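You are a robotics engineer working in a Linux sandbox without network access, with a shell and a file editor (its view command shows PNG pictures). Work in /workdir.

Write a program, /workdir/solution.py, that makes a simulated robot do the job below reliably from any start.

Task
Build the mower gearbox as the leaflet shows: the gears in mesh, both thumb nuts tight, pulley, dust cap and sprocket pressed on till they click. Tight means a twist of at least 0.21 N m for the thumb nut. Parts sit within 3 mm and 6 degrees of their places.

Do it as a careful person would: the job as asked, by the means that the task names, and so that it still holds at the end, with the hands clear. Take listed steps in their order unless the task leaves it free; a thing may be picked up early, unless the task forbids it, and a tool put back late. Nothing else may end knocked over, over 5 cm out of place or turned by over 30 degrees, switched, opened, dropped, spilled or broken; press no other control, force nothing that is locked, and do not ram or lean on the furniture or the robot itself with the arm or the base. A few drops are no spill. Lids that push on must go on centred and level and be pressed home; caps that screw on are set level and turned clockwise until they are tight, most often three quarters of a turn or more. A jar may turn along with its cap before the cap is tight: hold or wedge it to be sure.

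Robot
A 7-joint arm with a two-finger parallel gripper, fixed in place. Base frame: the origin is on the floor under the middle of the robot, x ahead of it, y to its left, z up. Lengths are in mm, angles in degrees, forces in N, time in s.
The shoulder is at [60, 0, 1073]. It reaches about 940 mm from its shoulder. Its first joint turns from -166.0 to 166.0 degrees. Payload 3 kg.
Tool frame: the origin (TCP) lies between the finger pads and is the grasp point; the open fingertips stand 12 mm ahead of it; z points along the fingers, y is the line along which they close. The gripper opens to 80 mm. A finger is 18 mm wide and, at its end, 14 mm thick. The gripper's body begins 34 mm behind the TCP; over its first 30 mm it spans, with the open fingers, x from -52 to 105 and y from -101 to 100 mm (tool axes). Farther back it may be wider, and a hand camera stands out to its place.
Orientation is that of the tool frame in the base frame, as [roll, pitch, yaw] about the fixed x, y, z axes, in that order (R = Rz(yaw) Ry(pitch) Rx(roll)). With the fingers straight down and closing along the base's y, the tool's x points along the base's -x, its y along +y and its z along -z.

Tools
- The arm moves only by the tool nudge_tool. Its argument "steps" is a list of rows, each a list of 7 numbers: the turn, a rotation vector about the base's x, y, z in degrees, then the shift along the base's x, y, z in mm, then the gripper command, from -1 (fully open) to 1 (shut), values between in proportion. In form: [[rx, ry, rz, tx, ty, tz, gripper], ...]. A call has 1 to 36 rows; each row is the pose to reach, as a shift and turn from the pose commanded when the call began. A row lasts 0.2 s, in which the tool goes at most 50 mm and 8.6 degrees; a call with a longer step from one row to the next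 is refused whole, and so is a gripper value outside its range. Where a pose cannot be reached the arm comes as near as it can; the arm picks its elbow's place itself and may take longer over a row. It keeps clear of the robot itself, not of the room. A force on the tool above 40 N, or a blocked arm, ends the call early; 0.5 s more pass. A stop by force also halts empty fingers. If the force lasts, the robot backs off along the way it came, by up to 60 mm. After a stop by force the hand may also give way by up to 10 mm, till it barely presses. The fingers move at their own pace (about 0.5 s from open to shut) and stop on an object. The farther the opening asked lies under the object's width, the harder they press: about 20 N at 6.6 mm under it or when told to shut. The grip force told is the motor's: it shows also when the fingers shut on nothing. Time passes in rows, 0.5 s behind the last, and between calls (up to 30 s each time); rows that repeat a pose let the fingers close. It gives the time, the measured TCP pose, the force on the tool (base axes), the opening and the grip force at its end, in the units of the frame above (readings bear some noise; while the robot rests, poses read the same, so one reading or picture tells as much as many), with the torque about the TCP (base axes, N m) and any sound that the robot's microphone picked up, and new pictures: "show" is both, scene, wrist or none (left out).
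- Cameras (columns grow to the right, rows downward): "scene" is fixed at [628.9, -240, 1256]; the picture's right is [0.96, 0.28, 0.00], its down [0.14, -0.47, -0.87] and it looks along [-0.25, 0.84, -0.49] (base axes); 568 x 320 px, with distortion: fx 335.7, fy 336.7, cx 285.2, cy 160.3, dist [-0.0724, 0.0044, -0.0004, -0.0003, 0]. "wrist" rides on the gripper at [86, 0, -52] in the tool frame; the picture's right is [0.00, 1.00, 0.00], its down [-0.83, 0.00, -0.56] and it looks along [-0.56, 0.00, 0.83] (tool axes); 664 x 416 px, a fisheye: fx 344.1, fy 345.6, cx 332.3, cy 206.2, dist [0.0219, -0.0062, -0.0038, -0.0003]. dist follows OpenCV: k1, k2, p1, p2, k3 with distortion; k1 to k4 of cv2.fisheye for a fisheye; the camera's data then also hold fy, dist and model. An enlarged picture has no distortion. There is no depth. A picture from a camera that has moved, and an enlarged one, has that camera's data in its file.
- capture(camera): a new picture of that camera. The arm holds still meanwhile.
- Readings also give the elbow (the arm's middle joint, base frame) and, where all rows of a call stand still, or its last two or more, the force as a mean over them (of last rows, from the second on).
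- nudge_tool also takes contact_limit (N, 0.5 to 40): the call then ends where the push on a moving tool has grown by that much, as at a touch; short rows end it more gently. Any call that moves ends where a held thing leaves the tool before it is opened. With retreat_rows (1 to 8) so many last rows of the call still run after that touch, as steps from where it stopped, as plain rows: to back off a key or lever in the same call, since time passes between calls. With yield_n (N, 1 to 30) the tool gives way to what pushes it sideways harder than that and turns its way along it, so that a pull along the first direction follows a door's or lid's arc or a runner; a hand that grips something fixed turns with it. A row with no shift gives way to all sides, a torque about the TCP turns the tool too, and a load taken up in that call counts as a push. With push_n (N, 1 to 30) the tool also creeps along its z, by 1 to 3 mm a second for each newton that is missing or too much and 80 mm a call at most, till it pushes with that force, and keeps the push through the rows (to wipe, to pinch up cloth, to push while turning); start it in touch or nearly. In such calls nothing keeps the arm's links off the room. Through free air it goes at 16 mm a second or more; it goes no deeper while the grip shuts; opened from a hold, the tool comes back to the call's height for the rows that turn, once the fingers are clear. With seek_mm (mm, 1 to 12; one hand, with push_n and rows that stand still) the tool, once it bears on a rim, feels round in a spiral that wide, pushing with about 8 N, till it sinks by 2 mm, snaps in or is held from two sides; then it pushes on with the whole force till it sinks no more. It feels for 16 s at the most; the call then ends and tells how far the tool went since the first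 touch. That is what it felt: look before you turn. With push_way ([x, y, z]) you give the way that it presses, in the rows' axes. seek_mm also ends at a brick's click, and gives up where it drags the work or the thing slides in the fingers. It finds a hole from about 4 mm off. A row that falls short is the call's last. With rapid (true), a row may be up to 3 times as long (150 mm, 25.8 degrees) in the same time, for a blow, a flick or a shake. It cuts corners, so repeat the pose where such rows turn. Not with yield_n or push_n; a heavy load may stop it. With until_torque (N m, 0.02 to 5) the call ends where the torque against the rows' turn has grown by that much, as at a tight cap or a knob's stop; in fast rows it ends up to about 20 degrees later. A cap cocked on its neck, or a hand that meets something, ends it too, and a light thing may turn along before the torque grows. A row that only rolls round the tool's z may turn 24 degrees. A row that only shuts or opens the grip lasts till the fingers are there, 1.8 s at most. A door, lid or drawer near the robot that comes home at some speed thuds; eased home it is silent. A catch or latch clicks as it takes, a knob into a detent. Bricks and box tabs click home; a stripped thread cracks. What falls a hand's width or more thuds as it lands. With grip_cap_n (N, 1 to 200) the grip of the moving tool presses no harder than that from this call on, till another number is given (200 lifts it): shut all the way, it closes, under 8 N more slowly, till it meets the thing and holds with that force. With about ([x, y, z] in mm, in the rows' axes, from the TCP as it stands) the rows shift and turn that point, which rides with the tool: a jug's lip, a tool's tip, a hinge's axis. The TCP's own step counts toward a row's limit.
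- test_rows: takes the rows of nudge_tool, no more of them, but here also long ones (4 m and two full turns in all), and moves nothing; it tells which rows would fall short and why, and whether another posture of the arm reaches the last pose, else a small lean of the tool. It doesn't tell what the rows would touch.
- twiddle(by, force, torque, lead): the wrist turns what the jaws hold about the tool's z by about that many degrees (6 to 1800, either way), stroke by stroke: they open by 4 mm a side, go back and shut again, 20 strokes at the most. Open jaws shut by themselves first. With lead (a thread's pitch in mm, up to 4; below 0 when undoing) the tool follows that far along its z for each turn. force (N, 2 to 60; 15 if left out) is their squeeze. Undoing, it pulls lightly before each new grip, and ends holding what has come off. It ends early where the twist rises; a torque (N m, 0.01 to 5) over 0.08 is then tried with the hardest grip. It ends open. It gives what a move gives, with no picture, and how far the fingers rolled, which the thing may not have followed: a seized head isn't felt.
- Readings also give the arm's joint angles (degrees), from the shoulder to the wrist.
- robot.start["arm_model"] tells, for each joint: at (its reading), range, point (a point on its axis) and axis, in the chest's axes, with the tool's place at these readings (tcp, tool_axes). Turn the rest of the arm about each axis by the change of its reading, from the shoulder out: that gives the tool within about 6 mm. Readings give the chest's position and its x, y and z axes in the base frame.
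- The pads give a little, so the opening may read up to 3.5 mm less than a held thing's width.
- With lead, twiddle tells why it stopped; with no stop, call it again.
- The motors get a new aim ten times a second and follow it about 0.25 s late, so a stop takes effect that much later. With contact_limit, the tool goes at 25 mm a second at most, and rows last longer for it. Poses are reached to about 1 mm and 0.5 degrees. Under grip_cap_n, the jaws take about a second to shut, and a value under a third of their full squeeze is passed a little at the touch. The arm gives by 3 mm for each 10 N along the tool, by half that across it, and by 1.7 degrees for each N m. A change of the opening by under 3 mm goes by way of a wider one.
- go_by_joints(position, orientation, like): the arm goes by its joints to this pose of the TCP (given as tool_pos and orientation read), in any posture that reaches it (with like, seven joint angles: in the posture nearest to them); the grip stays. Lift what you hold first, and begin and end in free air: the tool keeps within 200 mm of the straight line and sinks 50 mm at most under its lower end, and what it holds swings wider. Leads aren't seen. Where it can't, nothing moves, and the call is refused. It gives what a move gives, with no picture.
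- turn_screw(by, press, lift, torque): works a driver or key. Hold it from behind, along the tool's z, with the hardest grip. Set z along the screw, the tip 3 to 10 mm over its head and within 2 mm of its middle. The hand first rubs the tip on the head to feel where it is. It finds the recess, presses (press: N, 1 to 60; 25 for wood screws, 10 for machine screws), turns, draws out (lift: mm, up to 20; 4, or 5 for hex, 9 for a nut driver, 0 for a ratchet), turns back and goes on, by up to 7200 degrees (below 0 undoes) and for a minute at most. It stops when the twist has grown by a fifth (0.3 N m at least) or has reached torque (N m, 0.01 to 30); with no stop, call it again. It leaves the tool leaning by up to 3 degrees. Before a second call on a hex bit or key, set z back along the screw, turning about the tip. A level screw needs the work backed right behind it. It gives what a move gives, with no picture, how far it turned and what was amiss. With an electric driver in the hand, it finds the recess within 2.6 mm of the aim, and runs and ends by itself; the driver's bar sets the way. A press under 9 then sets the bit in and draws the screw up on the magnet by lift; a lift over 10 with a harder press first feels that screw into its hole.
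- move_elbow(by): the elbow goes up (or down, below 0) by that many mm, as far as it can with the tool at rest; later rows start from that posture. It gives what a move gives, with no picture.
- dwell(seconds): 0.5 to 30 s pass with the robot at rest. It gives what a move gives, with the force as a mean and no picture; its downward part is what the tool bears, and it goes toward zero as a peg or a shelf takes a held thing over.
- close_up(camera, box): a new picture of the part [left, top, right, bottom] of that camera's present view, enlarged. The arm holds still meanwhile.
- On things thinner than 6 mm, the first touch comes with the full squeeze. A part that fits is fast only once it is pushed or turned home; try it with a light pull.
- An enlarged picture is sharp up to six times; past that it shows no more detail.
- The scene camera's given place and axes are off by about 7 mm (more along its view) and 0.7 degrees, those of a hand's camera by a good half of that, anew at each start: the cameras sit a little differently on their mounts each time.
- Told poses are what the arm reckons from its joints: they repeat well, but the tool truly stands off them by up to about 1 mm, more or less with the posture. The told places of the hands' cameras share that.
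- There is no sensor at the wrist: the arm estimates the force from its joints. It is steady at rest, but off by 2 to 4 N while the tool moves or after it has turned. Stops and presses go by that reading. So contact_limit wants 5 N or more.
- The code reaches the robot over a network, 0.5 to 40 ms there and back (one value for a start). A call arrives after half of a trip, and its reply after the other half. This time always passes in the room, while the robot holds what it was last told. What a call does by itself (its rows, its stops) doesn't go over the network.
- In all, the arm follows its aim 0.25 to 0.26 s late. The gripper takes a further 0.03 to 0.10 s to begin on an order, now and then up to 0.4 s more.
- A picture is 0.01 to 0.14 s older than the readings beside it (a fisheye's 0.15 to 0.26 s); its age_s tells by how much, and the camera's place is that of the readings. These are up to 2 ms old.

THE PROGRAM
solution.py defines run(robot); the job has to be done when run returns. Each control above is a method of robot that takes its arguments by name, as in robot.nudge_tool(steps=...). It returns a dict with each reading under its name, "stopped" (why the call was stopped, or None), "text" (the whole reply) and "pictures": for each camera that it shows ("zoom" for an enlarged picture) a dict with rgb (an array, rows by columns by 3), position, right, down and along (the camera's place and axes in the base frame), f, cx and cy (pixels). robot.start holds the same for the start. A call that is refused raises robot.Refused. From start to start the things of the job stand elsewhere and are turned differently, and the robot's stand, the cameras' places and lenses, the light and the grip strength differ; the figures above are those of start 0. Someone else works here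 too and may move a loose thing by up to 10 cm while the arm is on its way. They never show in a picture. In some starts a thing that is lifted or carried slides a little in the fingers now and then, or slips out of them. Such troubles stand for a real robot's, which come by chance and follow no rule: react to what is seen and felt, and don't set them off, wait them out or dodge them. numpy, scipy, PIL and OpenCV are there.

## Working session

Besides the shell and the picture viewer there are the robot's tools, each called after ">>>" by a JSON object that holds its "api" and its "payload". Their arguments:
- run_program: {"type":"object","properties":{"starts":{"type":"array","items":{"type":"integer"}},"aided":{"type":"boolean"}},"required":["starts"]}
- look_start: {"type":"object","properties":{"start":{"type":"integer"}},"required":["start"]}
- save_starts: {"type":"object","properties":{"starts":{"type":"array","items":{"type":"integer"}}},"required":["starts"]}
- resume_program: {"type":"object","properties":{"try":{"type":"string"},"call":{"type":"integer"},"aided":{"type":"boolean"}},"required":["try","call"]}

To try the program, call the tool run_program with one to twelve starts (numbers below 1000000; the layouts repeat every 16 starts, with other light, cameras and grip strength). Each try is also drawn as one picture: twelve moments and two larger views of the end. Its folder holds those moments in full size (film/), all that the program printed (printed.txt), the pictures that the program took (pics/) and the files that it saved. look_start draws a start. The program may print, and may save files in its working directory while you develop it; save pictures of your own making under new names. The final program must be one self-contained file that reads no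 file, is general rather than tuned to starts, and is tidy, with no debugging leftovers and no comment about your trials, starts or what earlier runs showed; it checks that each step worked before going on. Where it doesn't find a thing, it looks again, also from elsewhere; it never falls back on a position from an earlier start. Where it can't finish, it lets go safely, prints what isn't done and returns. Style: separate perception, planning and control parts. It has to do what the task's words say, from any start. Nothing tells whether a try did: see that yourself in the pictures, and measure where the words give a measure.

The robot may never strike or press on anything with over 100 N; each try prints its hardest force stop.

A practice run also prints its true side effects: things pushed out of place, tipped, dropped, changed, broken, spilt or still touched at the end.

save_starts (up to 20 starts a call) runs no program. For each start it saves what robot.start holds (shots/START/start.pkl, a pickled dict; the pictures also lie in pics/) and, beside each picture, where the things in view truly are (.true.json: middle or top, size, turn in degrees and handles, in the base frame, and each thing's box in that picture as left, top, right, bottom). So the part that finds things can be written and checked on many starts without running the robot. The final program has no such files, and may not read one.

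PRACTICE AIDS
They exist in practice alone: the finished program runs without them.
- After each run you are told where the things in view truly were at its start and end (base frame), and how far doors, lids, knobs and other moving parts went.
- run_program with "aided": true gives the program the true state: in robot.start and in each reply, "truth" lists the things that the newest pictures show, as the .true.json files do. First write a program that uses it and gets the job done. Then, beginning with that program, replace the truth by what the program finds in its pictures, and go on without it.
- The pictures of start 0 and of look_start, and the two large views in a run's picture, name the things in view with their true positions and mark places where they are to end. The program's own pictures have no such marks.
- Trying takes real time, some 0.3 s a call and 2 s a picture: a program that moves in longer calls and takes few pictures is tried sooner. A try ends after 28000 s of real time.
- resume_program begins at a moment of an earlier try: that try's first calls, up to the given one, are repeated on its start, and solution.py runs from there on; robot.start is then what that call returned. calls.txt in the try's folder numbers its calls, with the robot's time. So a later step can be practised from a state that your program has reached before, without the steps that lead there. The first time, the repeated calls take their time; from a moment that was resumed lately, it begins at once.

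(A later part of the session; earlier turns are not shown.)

```bash
cd /workdir && cat src/a_math.py src/b_models.py
```

```text
"""Builds the mower gearbox of the leaflet.

The file has five parts: geometry, the models of the parts, perception, planning
and control. Lengths are in mm, forces in N and angles in radians unless a name
or a call of the robot says degrees. A pose is a 4 x 4 matrix.
"""
import itertools
from dataclasses import dataclass, field, replace
from functools import lru_cache

import cv2
import numpy as np
from scipy import ndimage, optimize
from scipy.spatial.transform import Rotation

cv2.setNumThreads(1)

# =============================================================================
# Geometry
# =============================================================================

DEG = np.pi / 180
EX, EY, UP = np.eye(3)


def unit(v):
    v = np.asarray(v, float)
    return v / np.maximum(np.linalg.norm(v, axis=-1, keepdims=True), 1e-12)


def turn(vector):
    """The rotation matrix of a rotation vector (or of many)."""
    return Rotation.from_rotvec(vector).as_matrix()


def turn_vector(matrix):
    return Rotation.from_matrix(matrix).as_rotvec()


def pose_of(rotation=np.eye(3), position=(0, 0, 0)):
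    """A pose (or many) from rotation and position."""
    rotation, position = np.asarray(rotation, float), np.asarray(position, float)
    pose = np.zeros(np.broadcast_shapes(rotation.shape[:-2], position.shape[:-1]) + (4, 4))
    pose[..., :3, :3], pose[..., :3, 3], pose[..., 3, 3] = rotation, position, 1
    return pose


def inverse(pose):
    return np.linalg.inv(pose)


def carry(pose, points):
    """Points given in a pose's frame, in the frame that the pose is given in."""
    points = np.asarray(points, float)
    if points.ndim == 1:
        return pose[..., :3, :3] @ points + pose[..., :3, 3]
    return points @ np.swapaxes(pose[..., :3, :3], -1, -2) + pose[..., None, :3, 3]


def shifted(pose, by):
    return pose_of(pose[..., :3, :3], pose[..., :3, 3] + by)


def turned(pose, vector, about):
    """The pose turned by a rotation vector about a point."""
    rotation = turn(vector)
    return pose_of(rotation, about - rotation @ about) @ pose


def swing(a, b):
    """The shortest rotation vector that takes direction a to direction b."""
    normal = np.cross(a, b)
    if np.linalg.norm(normal) < 1e-9:
        normal = np.cross(a, EX if abs(a[0]) < 0.9 else EY)
    return unit(normal) * angle_between(a, b)


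def angle_between(a, b):
    return np.arccos(np.clip(np.sum(unit(a) * unit(b), axis=-1), -1, 1))


def wrapped(angle, period=2 * np.pi):
    return (angle + period / 2) % period - period / 2


def heading_of(vector):
    return np.arctan2(vector[..., 1], vector[..., 0])


def level(heading):
    """The horizontal unit vector of a heading."""
    return np.stack([np.cos(heading), np.sin(heading), np.zeros_like(heading)], axis=-1)


def tool_rotation(heading, lean=0.0):
    """Fingers down with the camera toward `heading`; a positive lean lifts the camera."""
    return turn(np.multiply.outer(heading, UP)) @ np.diag([1.0, -1, -1]) @ turn(np.multiply.outer(lean, EY))


@dataclass
class Solid:
    """A box, or with `round` a cylinder along z, about the middle of its pose."""

    pose: np.ndarray
    half: np.ndarray
    round: bool = False

    @classmethod
    def box(cls, x, y, z):
        spans = np.array([x, y, z], float)
        return cls(pose_of(position=spans.mean(1)), np.ptp(spans, axis=1) / 2)

    @classmethod
    def cylinder(cls, radius, z, at=(0, 0)):
        return cls(pose_of(position=[*at, np.mean(z)]), np.array([radius, radius, np.ptp(z) / 2]), True)

    def moved(self, pose):
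        return Solid(pose @ self.pose, self.half, self.round)

    def crossing(self, points, directions):
        """How far along each ray it enters and leaves; entry lies past exit at a miss."""
        rotation = self.pose[:3, :3]
        p, d = (points - self.pose[:3, 3]) @ rotation, directions @ rotation + 1e-9
        near, far = (-np.sign(d) * self.half - p) / d, (np.sign(d) * self.half - p) / d
        if not self.round:
            return (np.maximum(np.maximum(near[..., 0], near[..., 1]), near[..., 2]),
                    np.minimum(np.minimum(far[..., 0], far[..., 1]), far[..., 2]))
        a = d[..., 0] ** 2 + d[..., 1] ** 2
        b = (p[..., 0] * d[..., 0] + p[..., 1] * d[..., 1]) / a
        square = b * b - (p[..., 0] ** 2 + p[..., 1] ** 2 - self.half[0] ** 2) / a
        root = np.sign(square) * np.sqrt(np.abs(square))
        return np.maximum(near[..., 2], -b - root), np.minimum(far[..., 2], -b + root)

    def distance(self, points):
        """Signed distance of points from its surface."""
        p = (points - self.pose[:3, 3]) @ self.pose[:3, :3]
        if self.round:
            over = np.stack([np.hypot(p[..., 0], p[..., 1]), np.abs(p[..., 2])], -1) - self.half[1:]
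        else:
            over = np.abs(p) - self.half
        return np.linalg.norm(np.maximum(over, 0), axis=-1) + np.minimum(over.max(-1), 0)

    def skin(self, pitch):
        """Points on its surface, about `pitch` apart."""
        x, y, z = (np.linspace(-h, h, int(np.ceil(2 * h / pitch)) + 1) for h in self.half)
        if self.round:
            rings = [(self.half[0], h) for h in z]
            rings += [(r, h) for r in np.arange(0.1, self.half[0], pitch) for h in (z[0], z[-1])]
            points = np.vstack([np.c_[circle(r, pitch), np.full(len(circle(r, pitch)), h)] for r, h in rings])
        else:
            points = np.stack(np.meshgrid(x, y, z), -1).reshape(-1, 3)
            points = points[np.isclose(np.abs(points), self.half).any(1)]
        return carry(self.pose, points)


def circle(radius, pitch):
    """Points round a circle, anticlockwise."""
    angles = np.linspace(0, 2 * np.pi, 4 * int(np.ceil(np.pi * radius / pitch / 2)), endpoint=False)
    return radius * level(angles)[:, :2]


def rounded_rectangle(half_x, half_y, radius):
    corners = [(1, 1), (-1, 1), (-1, -1), (1, -1)]
    arcs = [radius * level(np.linspace(0, np.pi / 2, 7) + k * np.pi / 2)[:, :2]
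            + np.multiply(corner, (half_x - radius, half_y - radius)) for k, corner in enumerate(corners)]
    return np.vstack(arcs)


def hidden(points, eye, solids, depth=1.6):
    """Which points have more than `depth` of a solid between themselves and the eye."""
    directions = unit(eye - points)
    result = np.zeros(directions.shape[:-1], bool)
    for solid in solids:
        enter, leave = solid.crossing(points, directions)
        result |= leave - np.maximum(enter, 0) > depth
    return result


class Outline:
    """The edges by which a thing shows in a picture, as points about `pitch` apart."""

    def __init__(self, solids, pitch):
        self.solids, self.pitch = solids, pitch
        self.creases = np.zeros((0, 4, 3))       # place, direction, the two faces' normals
        self.walls = np.zeros((0, 5))            # centre x and y, radius, height, side

    def add_loop(self, polygon, z, normals=((1, 0), (0, 1))):
        """A closed crease round an anticlockwise polygon; its faces' normals are (outward, up)."""
        closed = np.vstack([polygon, polygon[:1]])
        run = np.r_[0, np.cumsum(np.linalg.norm(np.diff(closed, axis=0), axis=1))]
        count = max(8, int(run[-1] / self.pitch))
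        at = (np.arange(count) + 0.5) * run[-1] / count
        places = np.c_[np.interp(at, run, closed[:, 0]), np.interp(at, run, closed[:, 1]), np.full(count, z)]
        along = unit(np.c_[np.diff(closed, axis=0), np.zeros(len(polygon))])[np.searchsorted(run, at) - 1]
        faces = [out * np.cross(along, UP) + up * UP for out, up in normals]
        self.creases = np.concatenate([self.creases, np.stack([places, along, *faces], 1)])

    def add_knurl(self, radius, z):
        """Teeth in no particular phase: edges that run outward on both faces and upward round the rim."""
        ring = circle(radius, self.pitch * 1.5)
        out = unit(np.c_[ring, np.zeros(len(ring))])
        up = np.broadcast_to(UP, out.shape)
        for height, along, face in ((z[0], out, -up), (z[1], out, up), (np.mean(z), up, out)):
            self.creases = np.concatenate([self.creases, np.stack([radius * out + height * up, along, face, face], 1)])

    def add_turned(self, profile, chamfers, at=(0, 0), skip=()):
        """A turned body from its corners (radius, height, chamfer), from the foot up the outside."""
        corners = []
        for before, (r, z, cut), after in zip(profile[-1:] + profile[:-1], profile, profile[1:] + profile[:1]):
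            ways = [unit(np.subtract(other[:2], (r, z))) for other in (before, after)]
            corners += [(r, z) + cut * way for way in ways] if cut and chamfers else [np.array([r, z], float)]
        for before, corner, after in zip(corners[-1:] + corners[:-1], corners, corners[1:] + corners[:1]):
            if corner[0] == 0 or corner[0] in skip:
                continue
            ways = [unit(corner - before), unit(after - corner)]
            self.add_loop(circle(corner[0], 0.3) + at, corner[1], [(way[1], -way[0]) for way in ways])
            if ways[1][1] > 0.999 and after[1] - corner[1] > 3:
                count = int(np.ceil((after[1] - corner[1]) / self.pitch))
                heights = corner[1] + (np.arange(count) + 0.5) * (after[1] - corner[1]) / count
                self.walls = np.vstack([self.walls] + [(*at, corner[0], z, side) for z in heights for side in (-1, 1)])

    def seen_from(self, eyes):
        """For each eye (in the thing's frame): the points, their directions and which are in sight."""
        eyes = eyes[:, None]
        places, along, one, other = np.moveaxis(self.creases, 1, 0)
        toward = eyes - places
        facing = np.maximum((toward * one).sum(-1), (toward * other).sum(-1)) > 0
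        centres = np.c_[self.walls[:, :2], self.walls[:, 3]]
        offset = eyes - centres
        ratio = self.walls[:, 2] / np.maximum(np.hypot(offset[..., 0], offset[..., 1]), 1e-6)
        flanks = centres + self.walls[:, 2:3] * level(heading_of(offset) + self.walls[:, 4] * np.arccos(ratio.clip(0, 1)))
        points = np.concatenate([np.broadcast_to(places, toward.shape), flanks], 1)
        directions = np.vstack([along, np.tile(UP, (len(centres), 1))])
        in_sight = np.concatenate([facing, ratio < 0.5], 1) & ~hidden(points, eyes, self.solids)
        return points, directions, in_sight


# =============================================================================
# Models: the hand, the work place and the parts
# =============================================================================

CAMERA_PLACE = np.array([86.0, 0, -52])
CAMERA_SLANT = 34 * DEG
CAMERA_POSE = pose_of(turn(-CAMERA_SLANT * EY) @ turn(np.pi / 2 * UP), CAMERA_PLACE)
VIEW_RISE = 7.5 * DEG       # a target this far over the picture's middle keeps clear of the fingers
FULL_OPENING = 80.0
FINGER_REACH = 12.0

HAND_BODY = [
    Solid.box((-22, 22), (-103, 103), (-60, -34)),
    Solid.box((-32, 32), (-104, 104), (-112, -60)),
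    Solid.box((-53, -25), (-17, 17), (-86, -42)),
    Solid(pose_of(turn(-CAMERA_SLANT * EY), (94, 0, -63)), np.array([15.0, 16, 13])),
    Solid.cylinder(48, (-250, -112)),
]


def finger_solids(opening):
    steps = [(14, 9.5, (-5, FINGER_REACH)), (20, 10, (-14, -5)), (27, 11, (-34, -14))]
    return [Solid.box((-wide, wide), sorted([side * opening / 2, side * (opening / 2 + thick)]), z)
            for side in (-1, 1) for thick, wide, z in steps]


# The bench frame: its origin is on the board under the middle of the gearbox's base,
# x runs from the BELT end to the CHAIN end and y away from the bridge plate's rests.
TABLE_Z = -14.0
TABLE_EDGE_Y = -255.0
BOARD = Solid.box((-360, 360), (-205, 105), (TABLE_Z, 0))
BASE_TOP = 22.0
STUD_TOP = 82.0
BORE_XS = (-45.0, 0.0, 45.0)
STUD_XS = (-100.0, 100.0)
BRIDGE_REST = np.array([0.0, -150, 12])
BASE_SOLIDS = [Solid.box((-128, 128), (-41, 41), (0, 8)), Solid.box((-118, 118), (-22, 22), (8, BASE_TOP))] + [
    Solid.cylinder(5, (BASE_TOP, STUD_TOP), (x, 0)) for x in STUD_XS]
FIXTURES = [BOARD, *BASE_SOLIDS, Solid.box((-96, 96), (-51, 51), (0, 7)), Solid.box((-138, 138), (-24, 24), (0, 7))]
FIXTURES += [Solid.box((x - 15, x + 15), (-100, -70), (0, 4)) for x in range(-140, 141, 56)]
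FIXTURES += [Solid.box((x - 4, x + 4), (-172, -128), (0, 12)) for x in (-72, 72)]
FIXTURES += [Solid.box((x - 16, x + 16), (y - 16, y + 16), (0, 13)) for x, y in ((-200, 30), (-280, 10), (-245, -90))]


def base_outline(pitch):
    outline = Outline(BASE_SOLIDS, pitch)
    outline.add_loop(rounded_rectangle(128, 41, 14), 8)
    outline.add_loop(rounded_rectangle(118, 22, 12), BASE_TOP)
    outline.pitch = pitch / 2
    for x in BORE_XS:
        outline.add_loop(circle(9.25, 0.3) + (x, 0), BASE_TOP, ((0, 1), (0, 1)))
    for x in STUD_XS:
        outline.add_turned([(0, BASE_TOP, 0), (5, BASE_TOP, 0), (5, STUD_TOP, 1), (0, STUD_TOP, 0)], True, (x, 0))
    return outline


BASE_ROUGH, BASE_FINE = base_outline(4.0), base_outline(2.5)


@dataclass
class Gear:
    """A ring of teeth; `flank` is half a tooth as (radius, half its width) from root to tip."""

    teeth: int
    flank: list
    z: tuple
    phase: float = 0.0

    @property
    def period(self):
        return 2 * np.pi / self.teeth

    def polygon(self):
        radius, half = np.array(self.flank, float).T
        radii, angles = np.r_[radius, radius[::-1]], np.r_[-half / radius, (half / radius)[::-1]]
        return np.vstack([radii[:, None] * level(angles + self.phase + k * self.period)[:, :2] for k in range(self.teeth)])


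@dataclass(eq=False)
class Kind:
    """A kind of part. Its z points up as it sits in the gearbox, from its foot.

    `grips` are the bands by which it may be held: (width, lowest z, highest z).
    """

    name: str
    colour: str
    solids: list
    rough: Outline
    fine: Outline
    grips: list
    gears: list = ()
    ends_alike: bool = False

    def __post_init__(self):
        self.rims = np.array([(s.half[0], s.pose[2, 3] + side * s.half[2]) for s in self.solids for side in (-1, 1)])
        self.radius, self.height = self.rims.max(0)
        self.middle = UP * self.height / 2
        self.size = np.hypot(self.radius, self.height / 2)
        self.period = max((gear.period for gear in self.gears), default=0.0)
        self.skin = np.vstack([solid.skin(4.0) for solid in self.solids])

    def depth(self, axes):
        """How far its lowest point lies under its middle when its axis points these ways."""
        rise = np.asarray(axes)[..., 2:].clip(-1, 1)
        return (self.rims[:, 0] * np.sqrt(1 - rise ** 2) - (self.rims[:, 1] - self.height / 2) * rise).max(-1)

    def posed(self, middles, axes):
        """Its pose (or many) from the place of its middle and its axis."""
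        rotation = turn(level(heading_of(axes) + np.pi / 2) * angle_between(UP, axes)[..., None])
        return pose_of(rotation, middles - axes * self.height / 2)


def turned_kind(name, colour, profile, grips, gears=(), ends_alike=False):
    cores = [Solid.cylinder(min(r0, r1), (z0, z1)) for (r0, z0, _), (r1, z1, _) in zip(profile, profile[1:]) if z1 > z0]
    pitch = 2.8 if gears else 1.8
    rough, fine = Outline(cores, pitch), Outline(cores, pitch * 0.6)
    roots = [gear.flank[0][0] for gear in gears]
    rough.add_turned(profile, False, skip=roots)
    fine.add_turned(profile, True, skip=roots)
    for gear in gears:
        rough.add_knurl(gear.flank[2][0], gear.z)
        fine.add_loop(gear.polygon(), gear.z[0], ((0, -1), (0, -1)))
        fine.add_loop(gear.polygon(), gear.z[1], ((0, 1), (0, 1)))
    wheels = [Solid.cylinder(gear.flank[-1][0], gear.z) for gear in gears]
    return Kind(name, colour, cores + wheels, rough, fine, grips, gears, ends_alike)


def bridge_kind():
    solids = [Solid.box((-115, 115), (-20, 20), (0, 10))]
    rough, fine = Outline(solids, 4.0), Outline(solids, 2.0)
    for outline in (rough, fine):
        outline.add_loop(rounded_rectangle(115, 20, 14), 10)
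        outline.pitch /= 2
        for x, radius in [(x, 9.25) for x in BORE_XS] + [(x, 5.6) for x in STUD_XS]:
            outline.add_loop(circle(radius, 0.3) + (x, 0), 10, ((0, 1), (0, 1)))
    return Kind("bridge plate", "green", solids, rough, fine, grips=[(40, 0, 10)])


def shaft_profile(*body):
    return [(0, 0, 0), (6, 0, 1.2), (6, 15, 0), (9, 15, 0.8), *body, (9, 46.5, 0.8), (6, 46.5, 0), (6, 84, 1.3), (0, 84, 0)]


SMALL_FLANK = [(11.9, 1.3), (14.0, 1.7), (15.5, 1.4), (17.4, 0.5)]
LARGE_FLANK = [(26.9, 1.9), (28.5, 1.9), (30.0, 1.55), (32.3, 0.6)]
SPROCKET_FLANK = [(19.6, 5.1), (20.0, 3.6), (21.2, 2.3), (23.0, 1.7), (25.2, 1.9)]

BUSH = turned_kind("bush", "brass", [(6.25, 0, 0.8), (9, 0, 0.8), (9, 10, 0), (13, 10, 0.5), (13, 18, 0.8), (6.25, 18, 0.8)],
            grips=[(26, 10, 18), (18, 0, 10)])
PILLAR = turned_kind("pillar", "grey", [(5.5, 0, 0.8), (10, 0, 0.8), (10, 40, 0.8), (5.5, 40, 0.8)],
              grips=[(20, 0, 40)], ends_alike=True)
NUT = turned_kind("thumb nut", "grey", [(5.4, 0, 0.8), (9, 0, 0.6), (9, 7, 0), (14, 7, 1), (14, 20, 1), (5.4, 20, 0.9)],
           grips=[(28, 7, 20)])
CAP = turned_kind("dust cap", "red", [(0, 16, 0), (6.2, 16, 0), (6.2, 0, 0.8), (10, 0, 0.6), (10, 20, 1), (0, 20, 0)],
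           grips=[(20, 0, 20)])
PULLEY = turned_kind("pulley", "yellow",
              [(0, 16, 0), (6.2, 16, 0), (6.2, 0, 0.8), (12, 0, 0), (12, 2, 0), (25, 2, 0.5), (25, 4.5, 0), (17, 9, 0),
               (17, 11, 0), (25, 15.5, 0), (25, 18, 0.3), (12, 18, 0), (12, 20, 0.8), (0, 20, 0)], grips=[(50, 2, 18)])
SPROCKET = turned_kind("sprocket", "grey",
                [(0, 16, 0), (6.2, 16, 0), (6.2, 0, 0.8), (12, 0, 0.6), (12, 9, 0), (19.6, 9, 0), (19.6, 17, 0),
                 (12, 17, 0), (12, 20, 0.8), (0, 20, 0)], grips=[(50, 9, 17)], gears=[Gear(12, SPROCKET_FLANK, (9, 17))])
PINION = turned_kind("pinion shaft", "grey",
              shaft_profile((9, 17, 0), (11.9, 17, 0), (11.9, 29, 0), (9, 29, 0)),
              grips=[(12, 47, 84)], gears=[Gear(12, SMALL_FLANK, (17, 29))])
DOUBLE = turned_kind("double gear shaft", "grey",
              shaft_profile((9, 17, 0), (26.9, 17, 0), (26.9, 29.6, 0), (11.9, 29.6, 0), (11.9, 43.2, 0), (9, 43.2, 0)),
              grips=[(12, 47, 84)],
              gears=[Gear(24, LARGE_FLANK, (17, 29.6), 7.5 * DEG), Gear(12, SMALL_FLANK, (29.6, 43.2))])
LARGE = turned_kind("large gear shaft", "grey",
             shaft_profile((9, 31, 0), (26.9, 31, 0), (26.9, 43.8, 0), (9, 43.8, 0)),
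             grips=[(12, 47, 84)], gears=[Gear(24, LARGE_FLANK, (31, 43.8))])
BRIDGE = bridge_kind()

STOCK = {BUSH: 6, PINION: 1, DOUBLE: 1, LARGE: 1, PILLAR: 2, NUT: 2, PULLEY: 1, CAP: 1, SPROCKET: 1}

# The leaflet, from the middle of its foot; it is taken a little steeper than it stands.
LEAFLET_WIDTH = 420.0
LEAFLET = Solid.box((-LEAFLET_WIDTH / 2 - 4, LEAFLET_WIDTH / 2 + 4), (-3, 130), (0, 305)).moved(pose_of(turn(-22 * DEG * EX)))
WORK_AREA = ((-520, 520), (TABLE_EDGE_Y - 10, 260))
FENCES = [Solid.box((-900, 900), (340, 900), (TABLE_Z, 300))] + [
    Solid.box(sorted((side * 640, side * 1200)), (TABLE_EDGE_Y, 900), (TABLE_Z, 300)) for side in (-1, 1)]
```

```bash
cd /workdir && cat src/c1_views.py src/c2_edges.py src/c3_parts.py
```

```text
# =============================================================================
# Perception
# =============================================================================

def ramp(value, low, high):
    return np.clip((value - low) / (high - low), 0, 1)


def tones_of(rgb):
    """Log brightness, and the logs of red and of blue over green."""
    mixing = np.float32([[1 / 3, 1, 0], [1 / 3, -1, -1], [1 / 3, 0, 1]])
    return (np.log(rgb.reshape(-1, 3) + np.float32(12)) @ mixing).reshape(rgb.shape)


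def lookup(image, pixels):
    """The image's values at these pixels (any shape, column and row last); zero outside."""
    flat = np.asarray(pixels, np.float32).reshape(-1, 2)
    padded = np.pad(flat, ((0, -len(flat) % 512), (0, 0))).reshape(-1, 512, 2)
    values = cv2.remap(image, padded, None, cv2.INTER_LINEAR)
    return values.reshape(-1, *image.shape[2:])[:len(flat)].reshape(np.shape(pixels)[:-1] + image.shape[2:])


@dataclass
class View:
    """A picture without distortion, its camera's pose, and the fingers that stand in it."""

    rgb: np.ndarray
    camera: np.ndarray
    lens: np.ndarray
    fingers: list = field(default_factory=list)

    @classmethod
    def of(cls, picture, fingers=()):
        axes = Rotation.from_matrix(np.array([picture["right"], picture["down"], picture["along"]]).T).as_matrix()
        lens = np.array([[picture["f"], 0, picture["cx"]], [0, picture["f"], picture["cy"]], [0, 0, 1]])
        return cls(np.ascontiguousarray(picture["rgb"]), pose_of(axes, picture["position"]), lens, list(fingers))

    @property
    def eye(self):
        return self.camera[:3, 3]

    def project(self, points):
        rays = self.lens @ self.camera[:3, :3].T @ (np.reshape(points, (-1, 3)) - self.eye).T
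        return (rays[:2] / np.maximum(rays[2], 1e-3)).T.reshape(np.shape(points)[:-1] + (2,))

    def covers(self, points, border=2):
        pixels = self.project(points)
        return ((pixels >= border) & (pixels < np.array(self.rgb.shape[1::-1]) - 1 - border)).all(-1)

    def shows(self, points, blockers=()):
        return self.covers(points) & ~hidden(points, self.eye, [*self.fingers, *blockers])

    def tones(self, pixels, blur):
        """The tones at these pixels, of the picture blurred by so many pixels."""
        blur, flat = max(blur, 0.6), pixels.reshape(-1, 2)
        limit = np.array(self.rgb.shape[1::-1])
        low = np.clip([flat[:, 0].min() - 3 * blur, flat[:, 1].min() - 3 * blur], 0, limit - 2).astype(int)
        high = np.clip([flat[:, 0].max() + 3 * blur + 2, flat[:, 1].max() + 3 * blur + 2], low + 2, limit).astype(int)
        part = cv2.GaussianBlur(self.rgb[low[1]:high[1], low[0]:high[0]].astype(np.float32), (0, 0), blur)
        return tones_of(lookup(part, pixels - low))

    def grain_at(self, point):
        """The size of a pixel at a point."""
        return (point - self.eye) @ self.camera[:3, 2] / self.lens[0, 0]


def timber_and_paint(view):
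    """How much each pixel looks like the wooden board, and like the green castings."""
    _, red, blue = np.moveaxis(tones_of(view.rgb), -1, 0)
    timber = ramp(red - blue, 0.15, 0.35) * ramp(red, -0.03, 0.03)
    paint = ramp(-red, 0.15, 0.3) * ramp(-blue, 0.08, 0.2)
    return np.dstack([timber, paint])


def bench_pattern(points):
    """The weights of timber and paint that speak for the bench, at points of the bench frame."""
    x, y = points[..., 0], points[..., 1]
    base, bridge = (abs(x) < 127) & (abs(y) < 41), (abs(x) < 115) & (abs(y - BRIDGE_REST[1]) < 20)
    board, around = (abs(x) < 360) & (abs(y + 50) < 155), (abs(x) < 400) & (abs(y + 50) < 195)
    timber = np.select([base | bridge, board, around], [-1, 1, -1], 0)
    paint = np.select([base, bridge, around], [6, 3, -1], 0)
    return np.stack([timber, paint], -1).astype(np.float32)


def find_bench(views, heights):
    """The bench frame to about 15 mm from the colours of board and base, and how sure that is (0 to 1)."""
    pitch, span = 10.0, 1400.0
    masks = [timber_and_paint(view) for view in views]

    def colours_at(points):
        seen = sum(view.covers(points) for view in views)
        return sum(lookup(mask, view.project(points)) for view, mask in zip(views, masks)) / np.maximum(seen, 1)[..., None]

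    def grid(half, step):
        axis = np.arange(-half, half + 1, step)
        return np.stack([*np.meshgrid(axis, axis), np.zeros((len(axis),) * 2)], -1)

    def frame_of(x, y, z, heading):
        return pose_of(turn(heading * UP), (x, y, z))

    best, guess = -np.inf, None
    for height in heights:
        plan = colours_at(grid(span, pitch) + height * UP).astype(np.float32)
        for heading in np.arange(0, 360, 6) * DEG:
            match = cv2.matchTemplate(plan, bench_pattern(grid(480, pitch) @ turn(heading * UP)), cv2.TM_CCORR)
            _, value, _, corner = cv2.minMaxLoc(match)
            if value > best:
                best, guess = value, np.array([*(np.array(corner) * pitch - span + 480), height, heading])
    probes = grid(400, 7.0).reshape(-1, 3)
    probes, weights = probes[bench_pattern(probes).any(1)], bench_pattern(probes)[bench_pattern(probes).any(1)]
    probes[weights[:, 1] > 0, 2] = 15

    def agreement(state):
        return (colours_at(carry(frame_of(*state), probes)) * weights).sum() / weights.clip(0).sum()

    moves = np.vstack([np.zeros(4), np.eye(4), -np.eye(4)]) * [1, 1, 1, 0.004]
    for step in np.repeat([8, 4, 2, 1], 8):
        guess = max(guess + step * moves, key=agreement)
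    return frame_of(*guess), agreement(guess)



TONE_WEIGHTS = np.float32([1, 2.2, 2.2])


@dataclass
class Matches:
    """Outline points in sight, the way across the edge at each, how far off an edge lies and how clear it is."""

    points: np.ndarray
    across: np.ndarray
    offset: np.ndarray
    clarity: np.ndarray
    grain: float

    def support(self, tolerance=0.35):
        return self.clarity * np.exp(-0.5 * (self.offset / max(tolerance, self.grain)) ** 2)


def match_edges(view, outline, pose, reach, blockers=()):
    """Looks up to `reach` to both sides of the outline for an edge that runs the same way."""
    points, along, in_sight = outline.seen_from(carry(inverse(pose), view.eye)[None])
    points, along = carry(pose, points[0]), along @ pose[:3, :3].T
    rays = unit(points - view.eye)
    keep = in_sight[0] & (np.linalg.norm(np.cross(rays, along), axis=1) > 0.3)
    keep[keep] = view.shows(points[keep], blockers)
    points, across = points[keep], unit(np.cross(rays, along)[keep])
    grain = abs(view.grain_at(pose[:3, 3]))
    if not keep.any():
        return Matches(points, across, np.zeros(0), np.zeros(0), grain)
    step = max(0.7 * grain, reach / 7)
    offsets = np.arange(-9, 10) * step
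    pixels = view.project(points)
    outward, onward = (np.float32(view.project(points + step * way) - pixels)
                       for way in (across, 1.5 * np.cross(across, rays[keep])))
    samples = np.float32(pixels)[:, None] + outward[:, None] * np.arange(-9, 10, dtype=np.float32)[:, None]
    tones = view.tones(np.stack([samples + k * onward[:, None] for k in (-1, 0, 1)]), 0.6 * step / grain)
    mean = (tones[0] + tones[1] + tones[2]) / 3
    rise, drift = (mean[:, 2:] - mean[:, :-2]) ** 2 @ TONE_WEIGHTS, (tones[2] - tones[0])[:, 1:-1] ** 2 @ TONE_WEIGHTS
    strength = np.sqrt(np.maximum(rise - drift, 0))
    before, middle, after = strength[:, :-2], strength[:, 1:-1], strength[:, 2:]
    clarity = (middle > before) * (middle >= after) * middle ** 2 / (middle ** 2 + 0.05 ** 2)
    places = offsets[2:-2] + step * 0.5 * (after - before) / np.maximum(2 * middle - before - after, 1e-6)
    best = np.argmax(clarity * np.sqrt(middle) * np.exp(-2 * (offsets[2:-2] / reach) ** 2), axis=1)
    rows = np.arange(len(points))
    return Matches(points, across, places[rows, best].clip(-10 * step, 10 * step), clarity[rows, best], grain)


def fit_outline(views, outline, pose, reaches, centre, slack=(20, 20, 20, 0.5, 0.5, 0.5), blockers=()):
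    """The pose at which the outline lies best on the pictures' edges.

    `slack` is how far the given pose may be off along, and about, its own axes through `centre`.
    """
    stiffness = np.diag(1 / np.square(slack))
    moved = np.zeros(6)
    for reach in reaches:
        found = [match_edges(view, outline, pose, reach, blockers) for view in views]
        points = carry(inverse(pose), np.vstack([m.points for m in found])) - centre
        across = np.vstack([m.across for m in found]) @ pose[:3, :3]
        offset, clarity = np.hstack([m.offset for m in found]), np.hstack([m.clarity for m in found])
        rows, change = np.c_[across, np.cross(points, across)], np.zeros(6)
        for width in (reach / 2, reach / 3, reach / 4):
            weighted = rows.T * clarity / (1 + ((offset - rows @ change) / width) ** 2) ** 2
            change = np.linalg.solve(weighted @ rows + stiffness, weighted @ offset - stiffness @ moved)
        moved += change
        pose = pose @ shifted(turned(np.eye(4), change[3:], centre), change[:3])
    return pose


def edge_support(views, outline, pose, blockers=()):
    """The share of the outline in sight that lies on edges, and the length in sight per picture.

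    The directions of the edges count about alike, so that a straight line does not pass for a part.
    """
    hits, counts = [], []
    for view in views:
        found = match_edges(view, outline, pose, 0.9, blockers)
        groups = (heading_of(found.across @ view.camera[:3, :3]) % np.pi * 6 / np.pi).astype(int) % 6
        hits.append(np.bincount(groups, found.support(), 6))
        counts.append(np.bincount(groups, minlength=6))
    hits, counts = np.array(hits), np.array(counts)
    weights = np.minimum(counts, counts.mean(1, keepdims=True) * 0.6)
    share = (hits / np.maximum(counts, 1) * weights).sum() / max(weights.sum(), 12)
    return share, weights.sum() / 0.6 * outline.pitch / len(views)


class Patch:
    """What a view shows round a point, as maps of how near an edge of each direction lies."""

    DIRECTIONS = 8

    def __init__(self, view, centre, radius, grain):
        self.view, self.centre, self.grain = view, centre, grain
        self.depth = np.linalg.norm(centre - view.eye)
        ray = unit(centre - view.eye)
        right = unit(np.cross(view.camera[:3, 1], ray))
        self.axes = np.array([right, np.cross(ray, right), ray])
        self.half = int(radius / grain) + 2
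        steps = np.arange(-2 * self.half, 2 * self.half + 1) * grain / 2
        plane = centre + steps[:, None] * self.axes[0] + steps[:, None, None] * self.axes[1]
        tones = view.tones(view.project(plane), 0.3 * grain / view.grain_at(centre))
        dx, dy = (cv2.Sobel(tones, -1, *order, scale=1 / 4) for order in ((1, 0), (0, 1)))
        cosine, sine = (dx * dx - dy * dy) @ TONE_WEIGHTS, 2 * (dx * dy) @ TONE_WEIGHTS
        square, block = np.hypot(cosine, sine) + 1e-9, np.ones((3, 3))
        strength = np.sqrt(square)
        clarity = strength / (strength + 0.08) * ramp(strength / cv2.dilate(strength, block), 0.5, 0.9)
        clarity *= cv2.erode(np.float32(view.covers(plane)), block, iterations=2)
        angles = np.arange(self.DIRECTIONS, dtype=np.float32) * 2 * np.pi / self.DIRECTIONS
        maps = [clarity * np.maximum((cosine * np.cos(angle) + sine * np.sin(angle)) / square, 0) ** 2 for angle in angles]
        maps = np.array([cv2.GaussianBlur(cv2.dilate(one, block), (0, 0), 1)[::2, ::2] for one in maps])
        self.maps = maps - 0.5 * maps.mean(0)

    def cells(self, points):
        """Where points fall, in cells from the middle."""
        rays = (points - self.view.eye) @ self.axes.T
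        return rays[..., :2] / rays[..., 2:] * self.depth / self.grain

    def agreement(self, outline, poses, shifts):
        """For each pose and each shift of it: how well the outline in sight lies on edges."""
        points, along, in_sight = outline.seen_from(carry(inverse(poses), self.view.eye))
        points = carry(poses, points)
        cells = self.cells(points)
        way = self.cells(points + along @ np.swapaxes(poses[:, :3, :3], 1, 2)) - cells
        in_sight &= np.linalg.norm(way, axis=-1) * self.grain > 0.3
        bins = np.round((heading_of(way) / np.pi + 0.5) * self.DIRECTIONS).astype(int) % self.DIRECTIONS
        slid = np.round(self.cells(self.centre + shifts)).astype(int)
        span = np.abs(slid).max()
        windows = np.lib.stride_tricks.sliding_window_view(
            np.pad(self.maps, ((0, 0), (span, span), (span, span))), (2 * span + 1,) * 2, (1, 2))
        cells = np.clip(np.round(cells).astype(int) + self.half, 0, 2 * self.half)
        sums = [windows[b[s], c[s, 1], c[s, 0]].sum(0) / (s.sum() + 10) for b, c, s in zip(bins, cells, in_sight)]
        return np.array(sums)[:, slid[:, 1] + span, slid[:, 0] + span]


def shift_grid(spread, step, heights=(0,)):
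    axis = np.arange(-int(spread / step), int(spread / step) + 1) * step
    shifts = np.stack(np.meshgrid(axis, axis, heights), -1).reshape(-1, 3)
    return shifts[np.hypot(shifts[:, 0], shifts[:, 1]) <= spread + step / 2]


def search_outline(views, outline, poses, shifts, centre, size, grain):
    """Each pose with the shift that suits it best, and how well that suits."""
    radius = size + np.linalg.norm(shifts, axis=1).max() + np.ptp(poses[:, 2, 3]) / 4
    patches = [Patch(view, centre, radius, grain) for view in views]
    best, merit = [], []
    for some in np.array_split(poses, len(poses) // 100 + 1):
        total = sum(patch.agreement(outline, some, shifts) for patch in patches) / len(patches)
        best.append(shifted(some, shifts[total.argmax(1)]))
        merit.append(total.max(1))
    return np.concatenate(best), np.concatenate(merit)


def calibrate(views, bench, spread):
    """From views of the gearbox's base: the hand camera's true pose in its told one, and the bench frame."""
    headings = bench @ pose_of(turn(np.outer(np.arange(-5, 6) * DEG, UP)))
    centre = carry(bench, BASE_TOP * UP)
    starts = []
    for view in views:
        poses, merit = search_outline([view], BASE_ROUGH, headings, shift_grid(spread, 1.5), centre, 135, 1.8)
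        starts.append(fit_outline([view], BASE_FINE, poses[merit.argmax()], (3, 3, 2, 2, 1.2), BASE_TOP * UP,
                                  (5, 5, 5, 0.01, 0.01, 0.02)))

    def unpack(state):
        return (pose_of(turn(state[:3] / 300), state[3:6]),
                turned(shifted(bench, state[6:9]), UP * state[9] / 100, centre))

    def misses(state):
        mount, frame = unpack(state)
        gaps = [weight * np.sum(normals * carry(inverse(view.camera @ mount) @ frame, points), axis=1)
                for view, points, normals, weight in planes]
        return np.hstack([*gaps, state[:6] / 20])

    state = np.zeros(10)
    for reach in (1.5, 1.0):
        planes = []
        for view, pose in zip(views, starts):
            m = match_edges(view, BASE_FINE, pose, reach)
            rays = m.points + m.offset[:, None] * m.across - view.eye
            normals = unit(np.cross(rays, np.cross(m.across, rays))) @ view.camera[:3, :3]
            planes.append((view, carry(inverse(pose), m.points), normals, m.support(0.6)))
        state = optimize.least_squares(misses, state).x
        state = optimize.least_squares(misses, state, loss="cauchy", f_scale=0.4).x
        mount, frame = unpack(state)
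        starts = [view.camera @ inverse(view.camera @ mount) @ frame for view in views]
    return unpack(state)


@dataclass(eq=False)
class Part:
    """A part as last seen: its pose, the share of its outline that lay on edges, and that outline's length."""

    kind: Kind
    pose: np.ndarray
    support: float = 1.0
    length: float = 0.0

    @property
    def axis(self):
        return self.pose[:3, 2]

    @property
    def middle(self):
        return carry(self.pose, self.kind.middle)

    @property
    def tilt(self):
        return angle_between(self.axis, UP)

    @property
    def solids(self):
        return [solid.moved(self.pose) for solid in self.kind.solids]

    @property
    def evidence(self):
        return (self.support - 0.3) * np.sqrt(self.length)

    def distance(self, points):
        return np.min([solid.distance(points) for solid in self.solids], axis=0)

    def overlaps(self, solids):
        core = carry(self.pose, np.vstack([self.kind.skin, self.kind.middle]))
        return any(solid.distance(core).min() < -4 for solid in solids)


def axes_round(step, most=np.pi):
    """Directions about `step` apart, up to the angle `most` from the vertical."""
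    rings = [(tilt, max(1, round(2 * np.pi * np.sin(tilt) / step)))
             for tilt in np.linspace(0, most, round(most / step) + 1)]
    return np.vstack([level(np.arange(n) * 2 * np.pi / n) * np.sin(tilt) + UP * np.cos(tilt) for tilt, n in rings])


def fit_part(views, kind, pose, reach=2.0, slack=(20, 20, 20, 0.5, 0.5, 0.5), blockers=()):
    """The part whose outline lies best on the edges, from a pose that is off by about `reach`."""
    def fitted(outline, start, reaches):
        return fit_outline(views, outline, start, reaches, kind.middle, slack, blockers)

    pose = fitted(kind.rough, pose, (reach * 1.5, reach, reach))
    if kind.gears:
        phases = pose @ pose_of(turn(np.outer(np.arange(10) * kind.period / 10, UP)))
        shifts = shift_grid(2.5, 0.8, (-1.5, 0, 1.5))
        phases, merit = search_outline(views, kind.fine, phases, shifts, carry(pose, kind.middle), kind.size, 0.9)
        pose = phases[merit.argmax()]
    pose = fitted(kind.fine, pose, (1.5, 1.2, 0.9, 0.7))
    return Part(kind, pose, *edge_support(views, kind.fine, pose, blockers))


def find_part(views, kind, near, spread, floors, blockers=(), axes=None):
    """The likeliest part of this kind within `spread` of a place, with its lowest point at one of the `floors`."""
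    grain = 0.5 + kind.size / 36
    if axes is None:
        axes = axes_round(min(4 * grain / kind.size, 15 * DEG), np.pi / 2 if kind.ends_alike else np.pi)
    floor = np.mean(floors)
    middles = np.c_[np.tile(near[:2], (len(axes), 1)), floor + kind.depth(axes)]
    poses, merit = search_outline(views, kind.rough, kind.posed(middles, axes), shift_grid(spread, grain, floors - floor),
                                  middles.mean(0), kind.size, grain)
    found, least = [], max(0.85 * merit.max(), 0.13)
    while len(found) < 3 and merit.max() > least:
        best = merit.argmax()
        found.append(fit_part(views, kind, poses[best], 1.6 * grain, blockers=blockers))
        merit[angle_between(axes, axes[best]) < 20 * DEG] = -1
    return max(found, key=lambda part: part.evidence, default=None)
```

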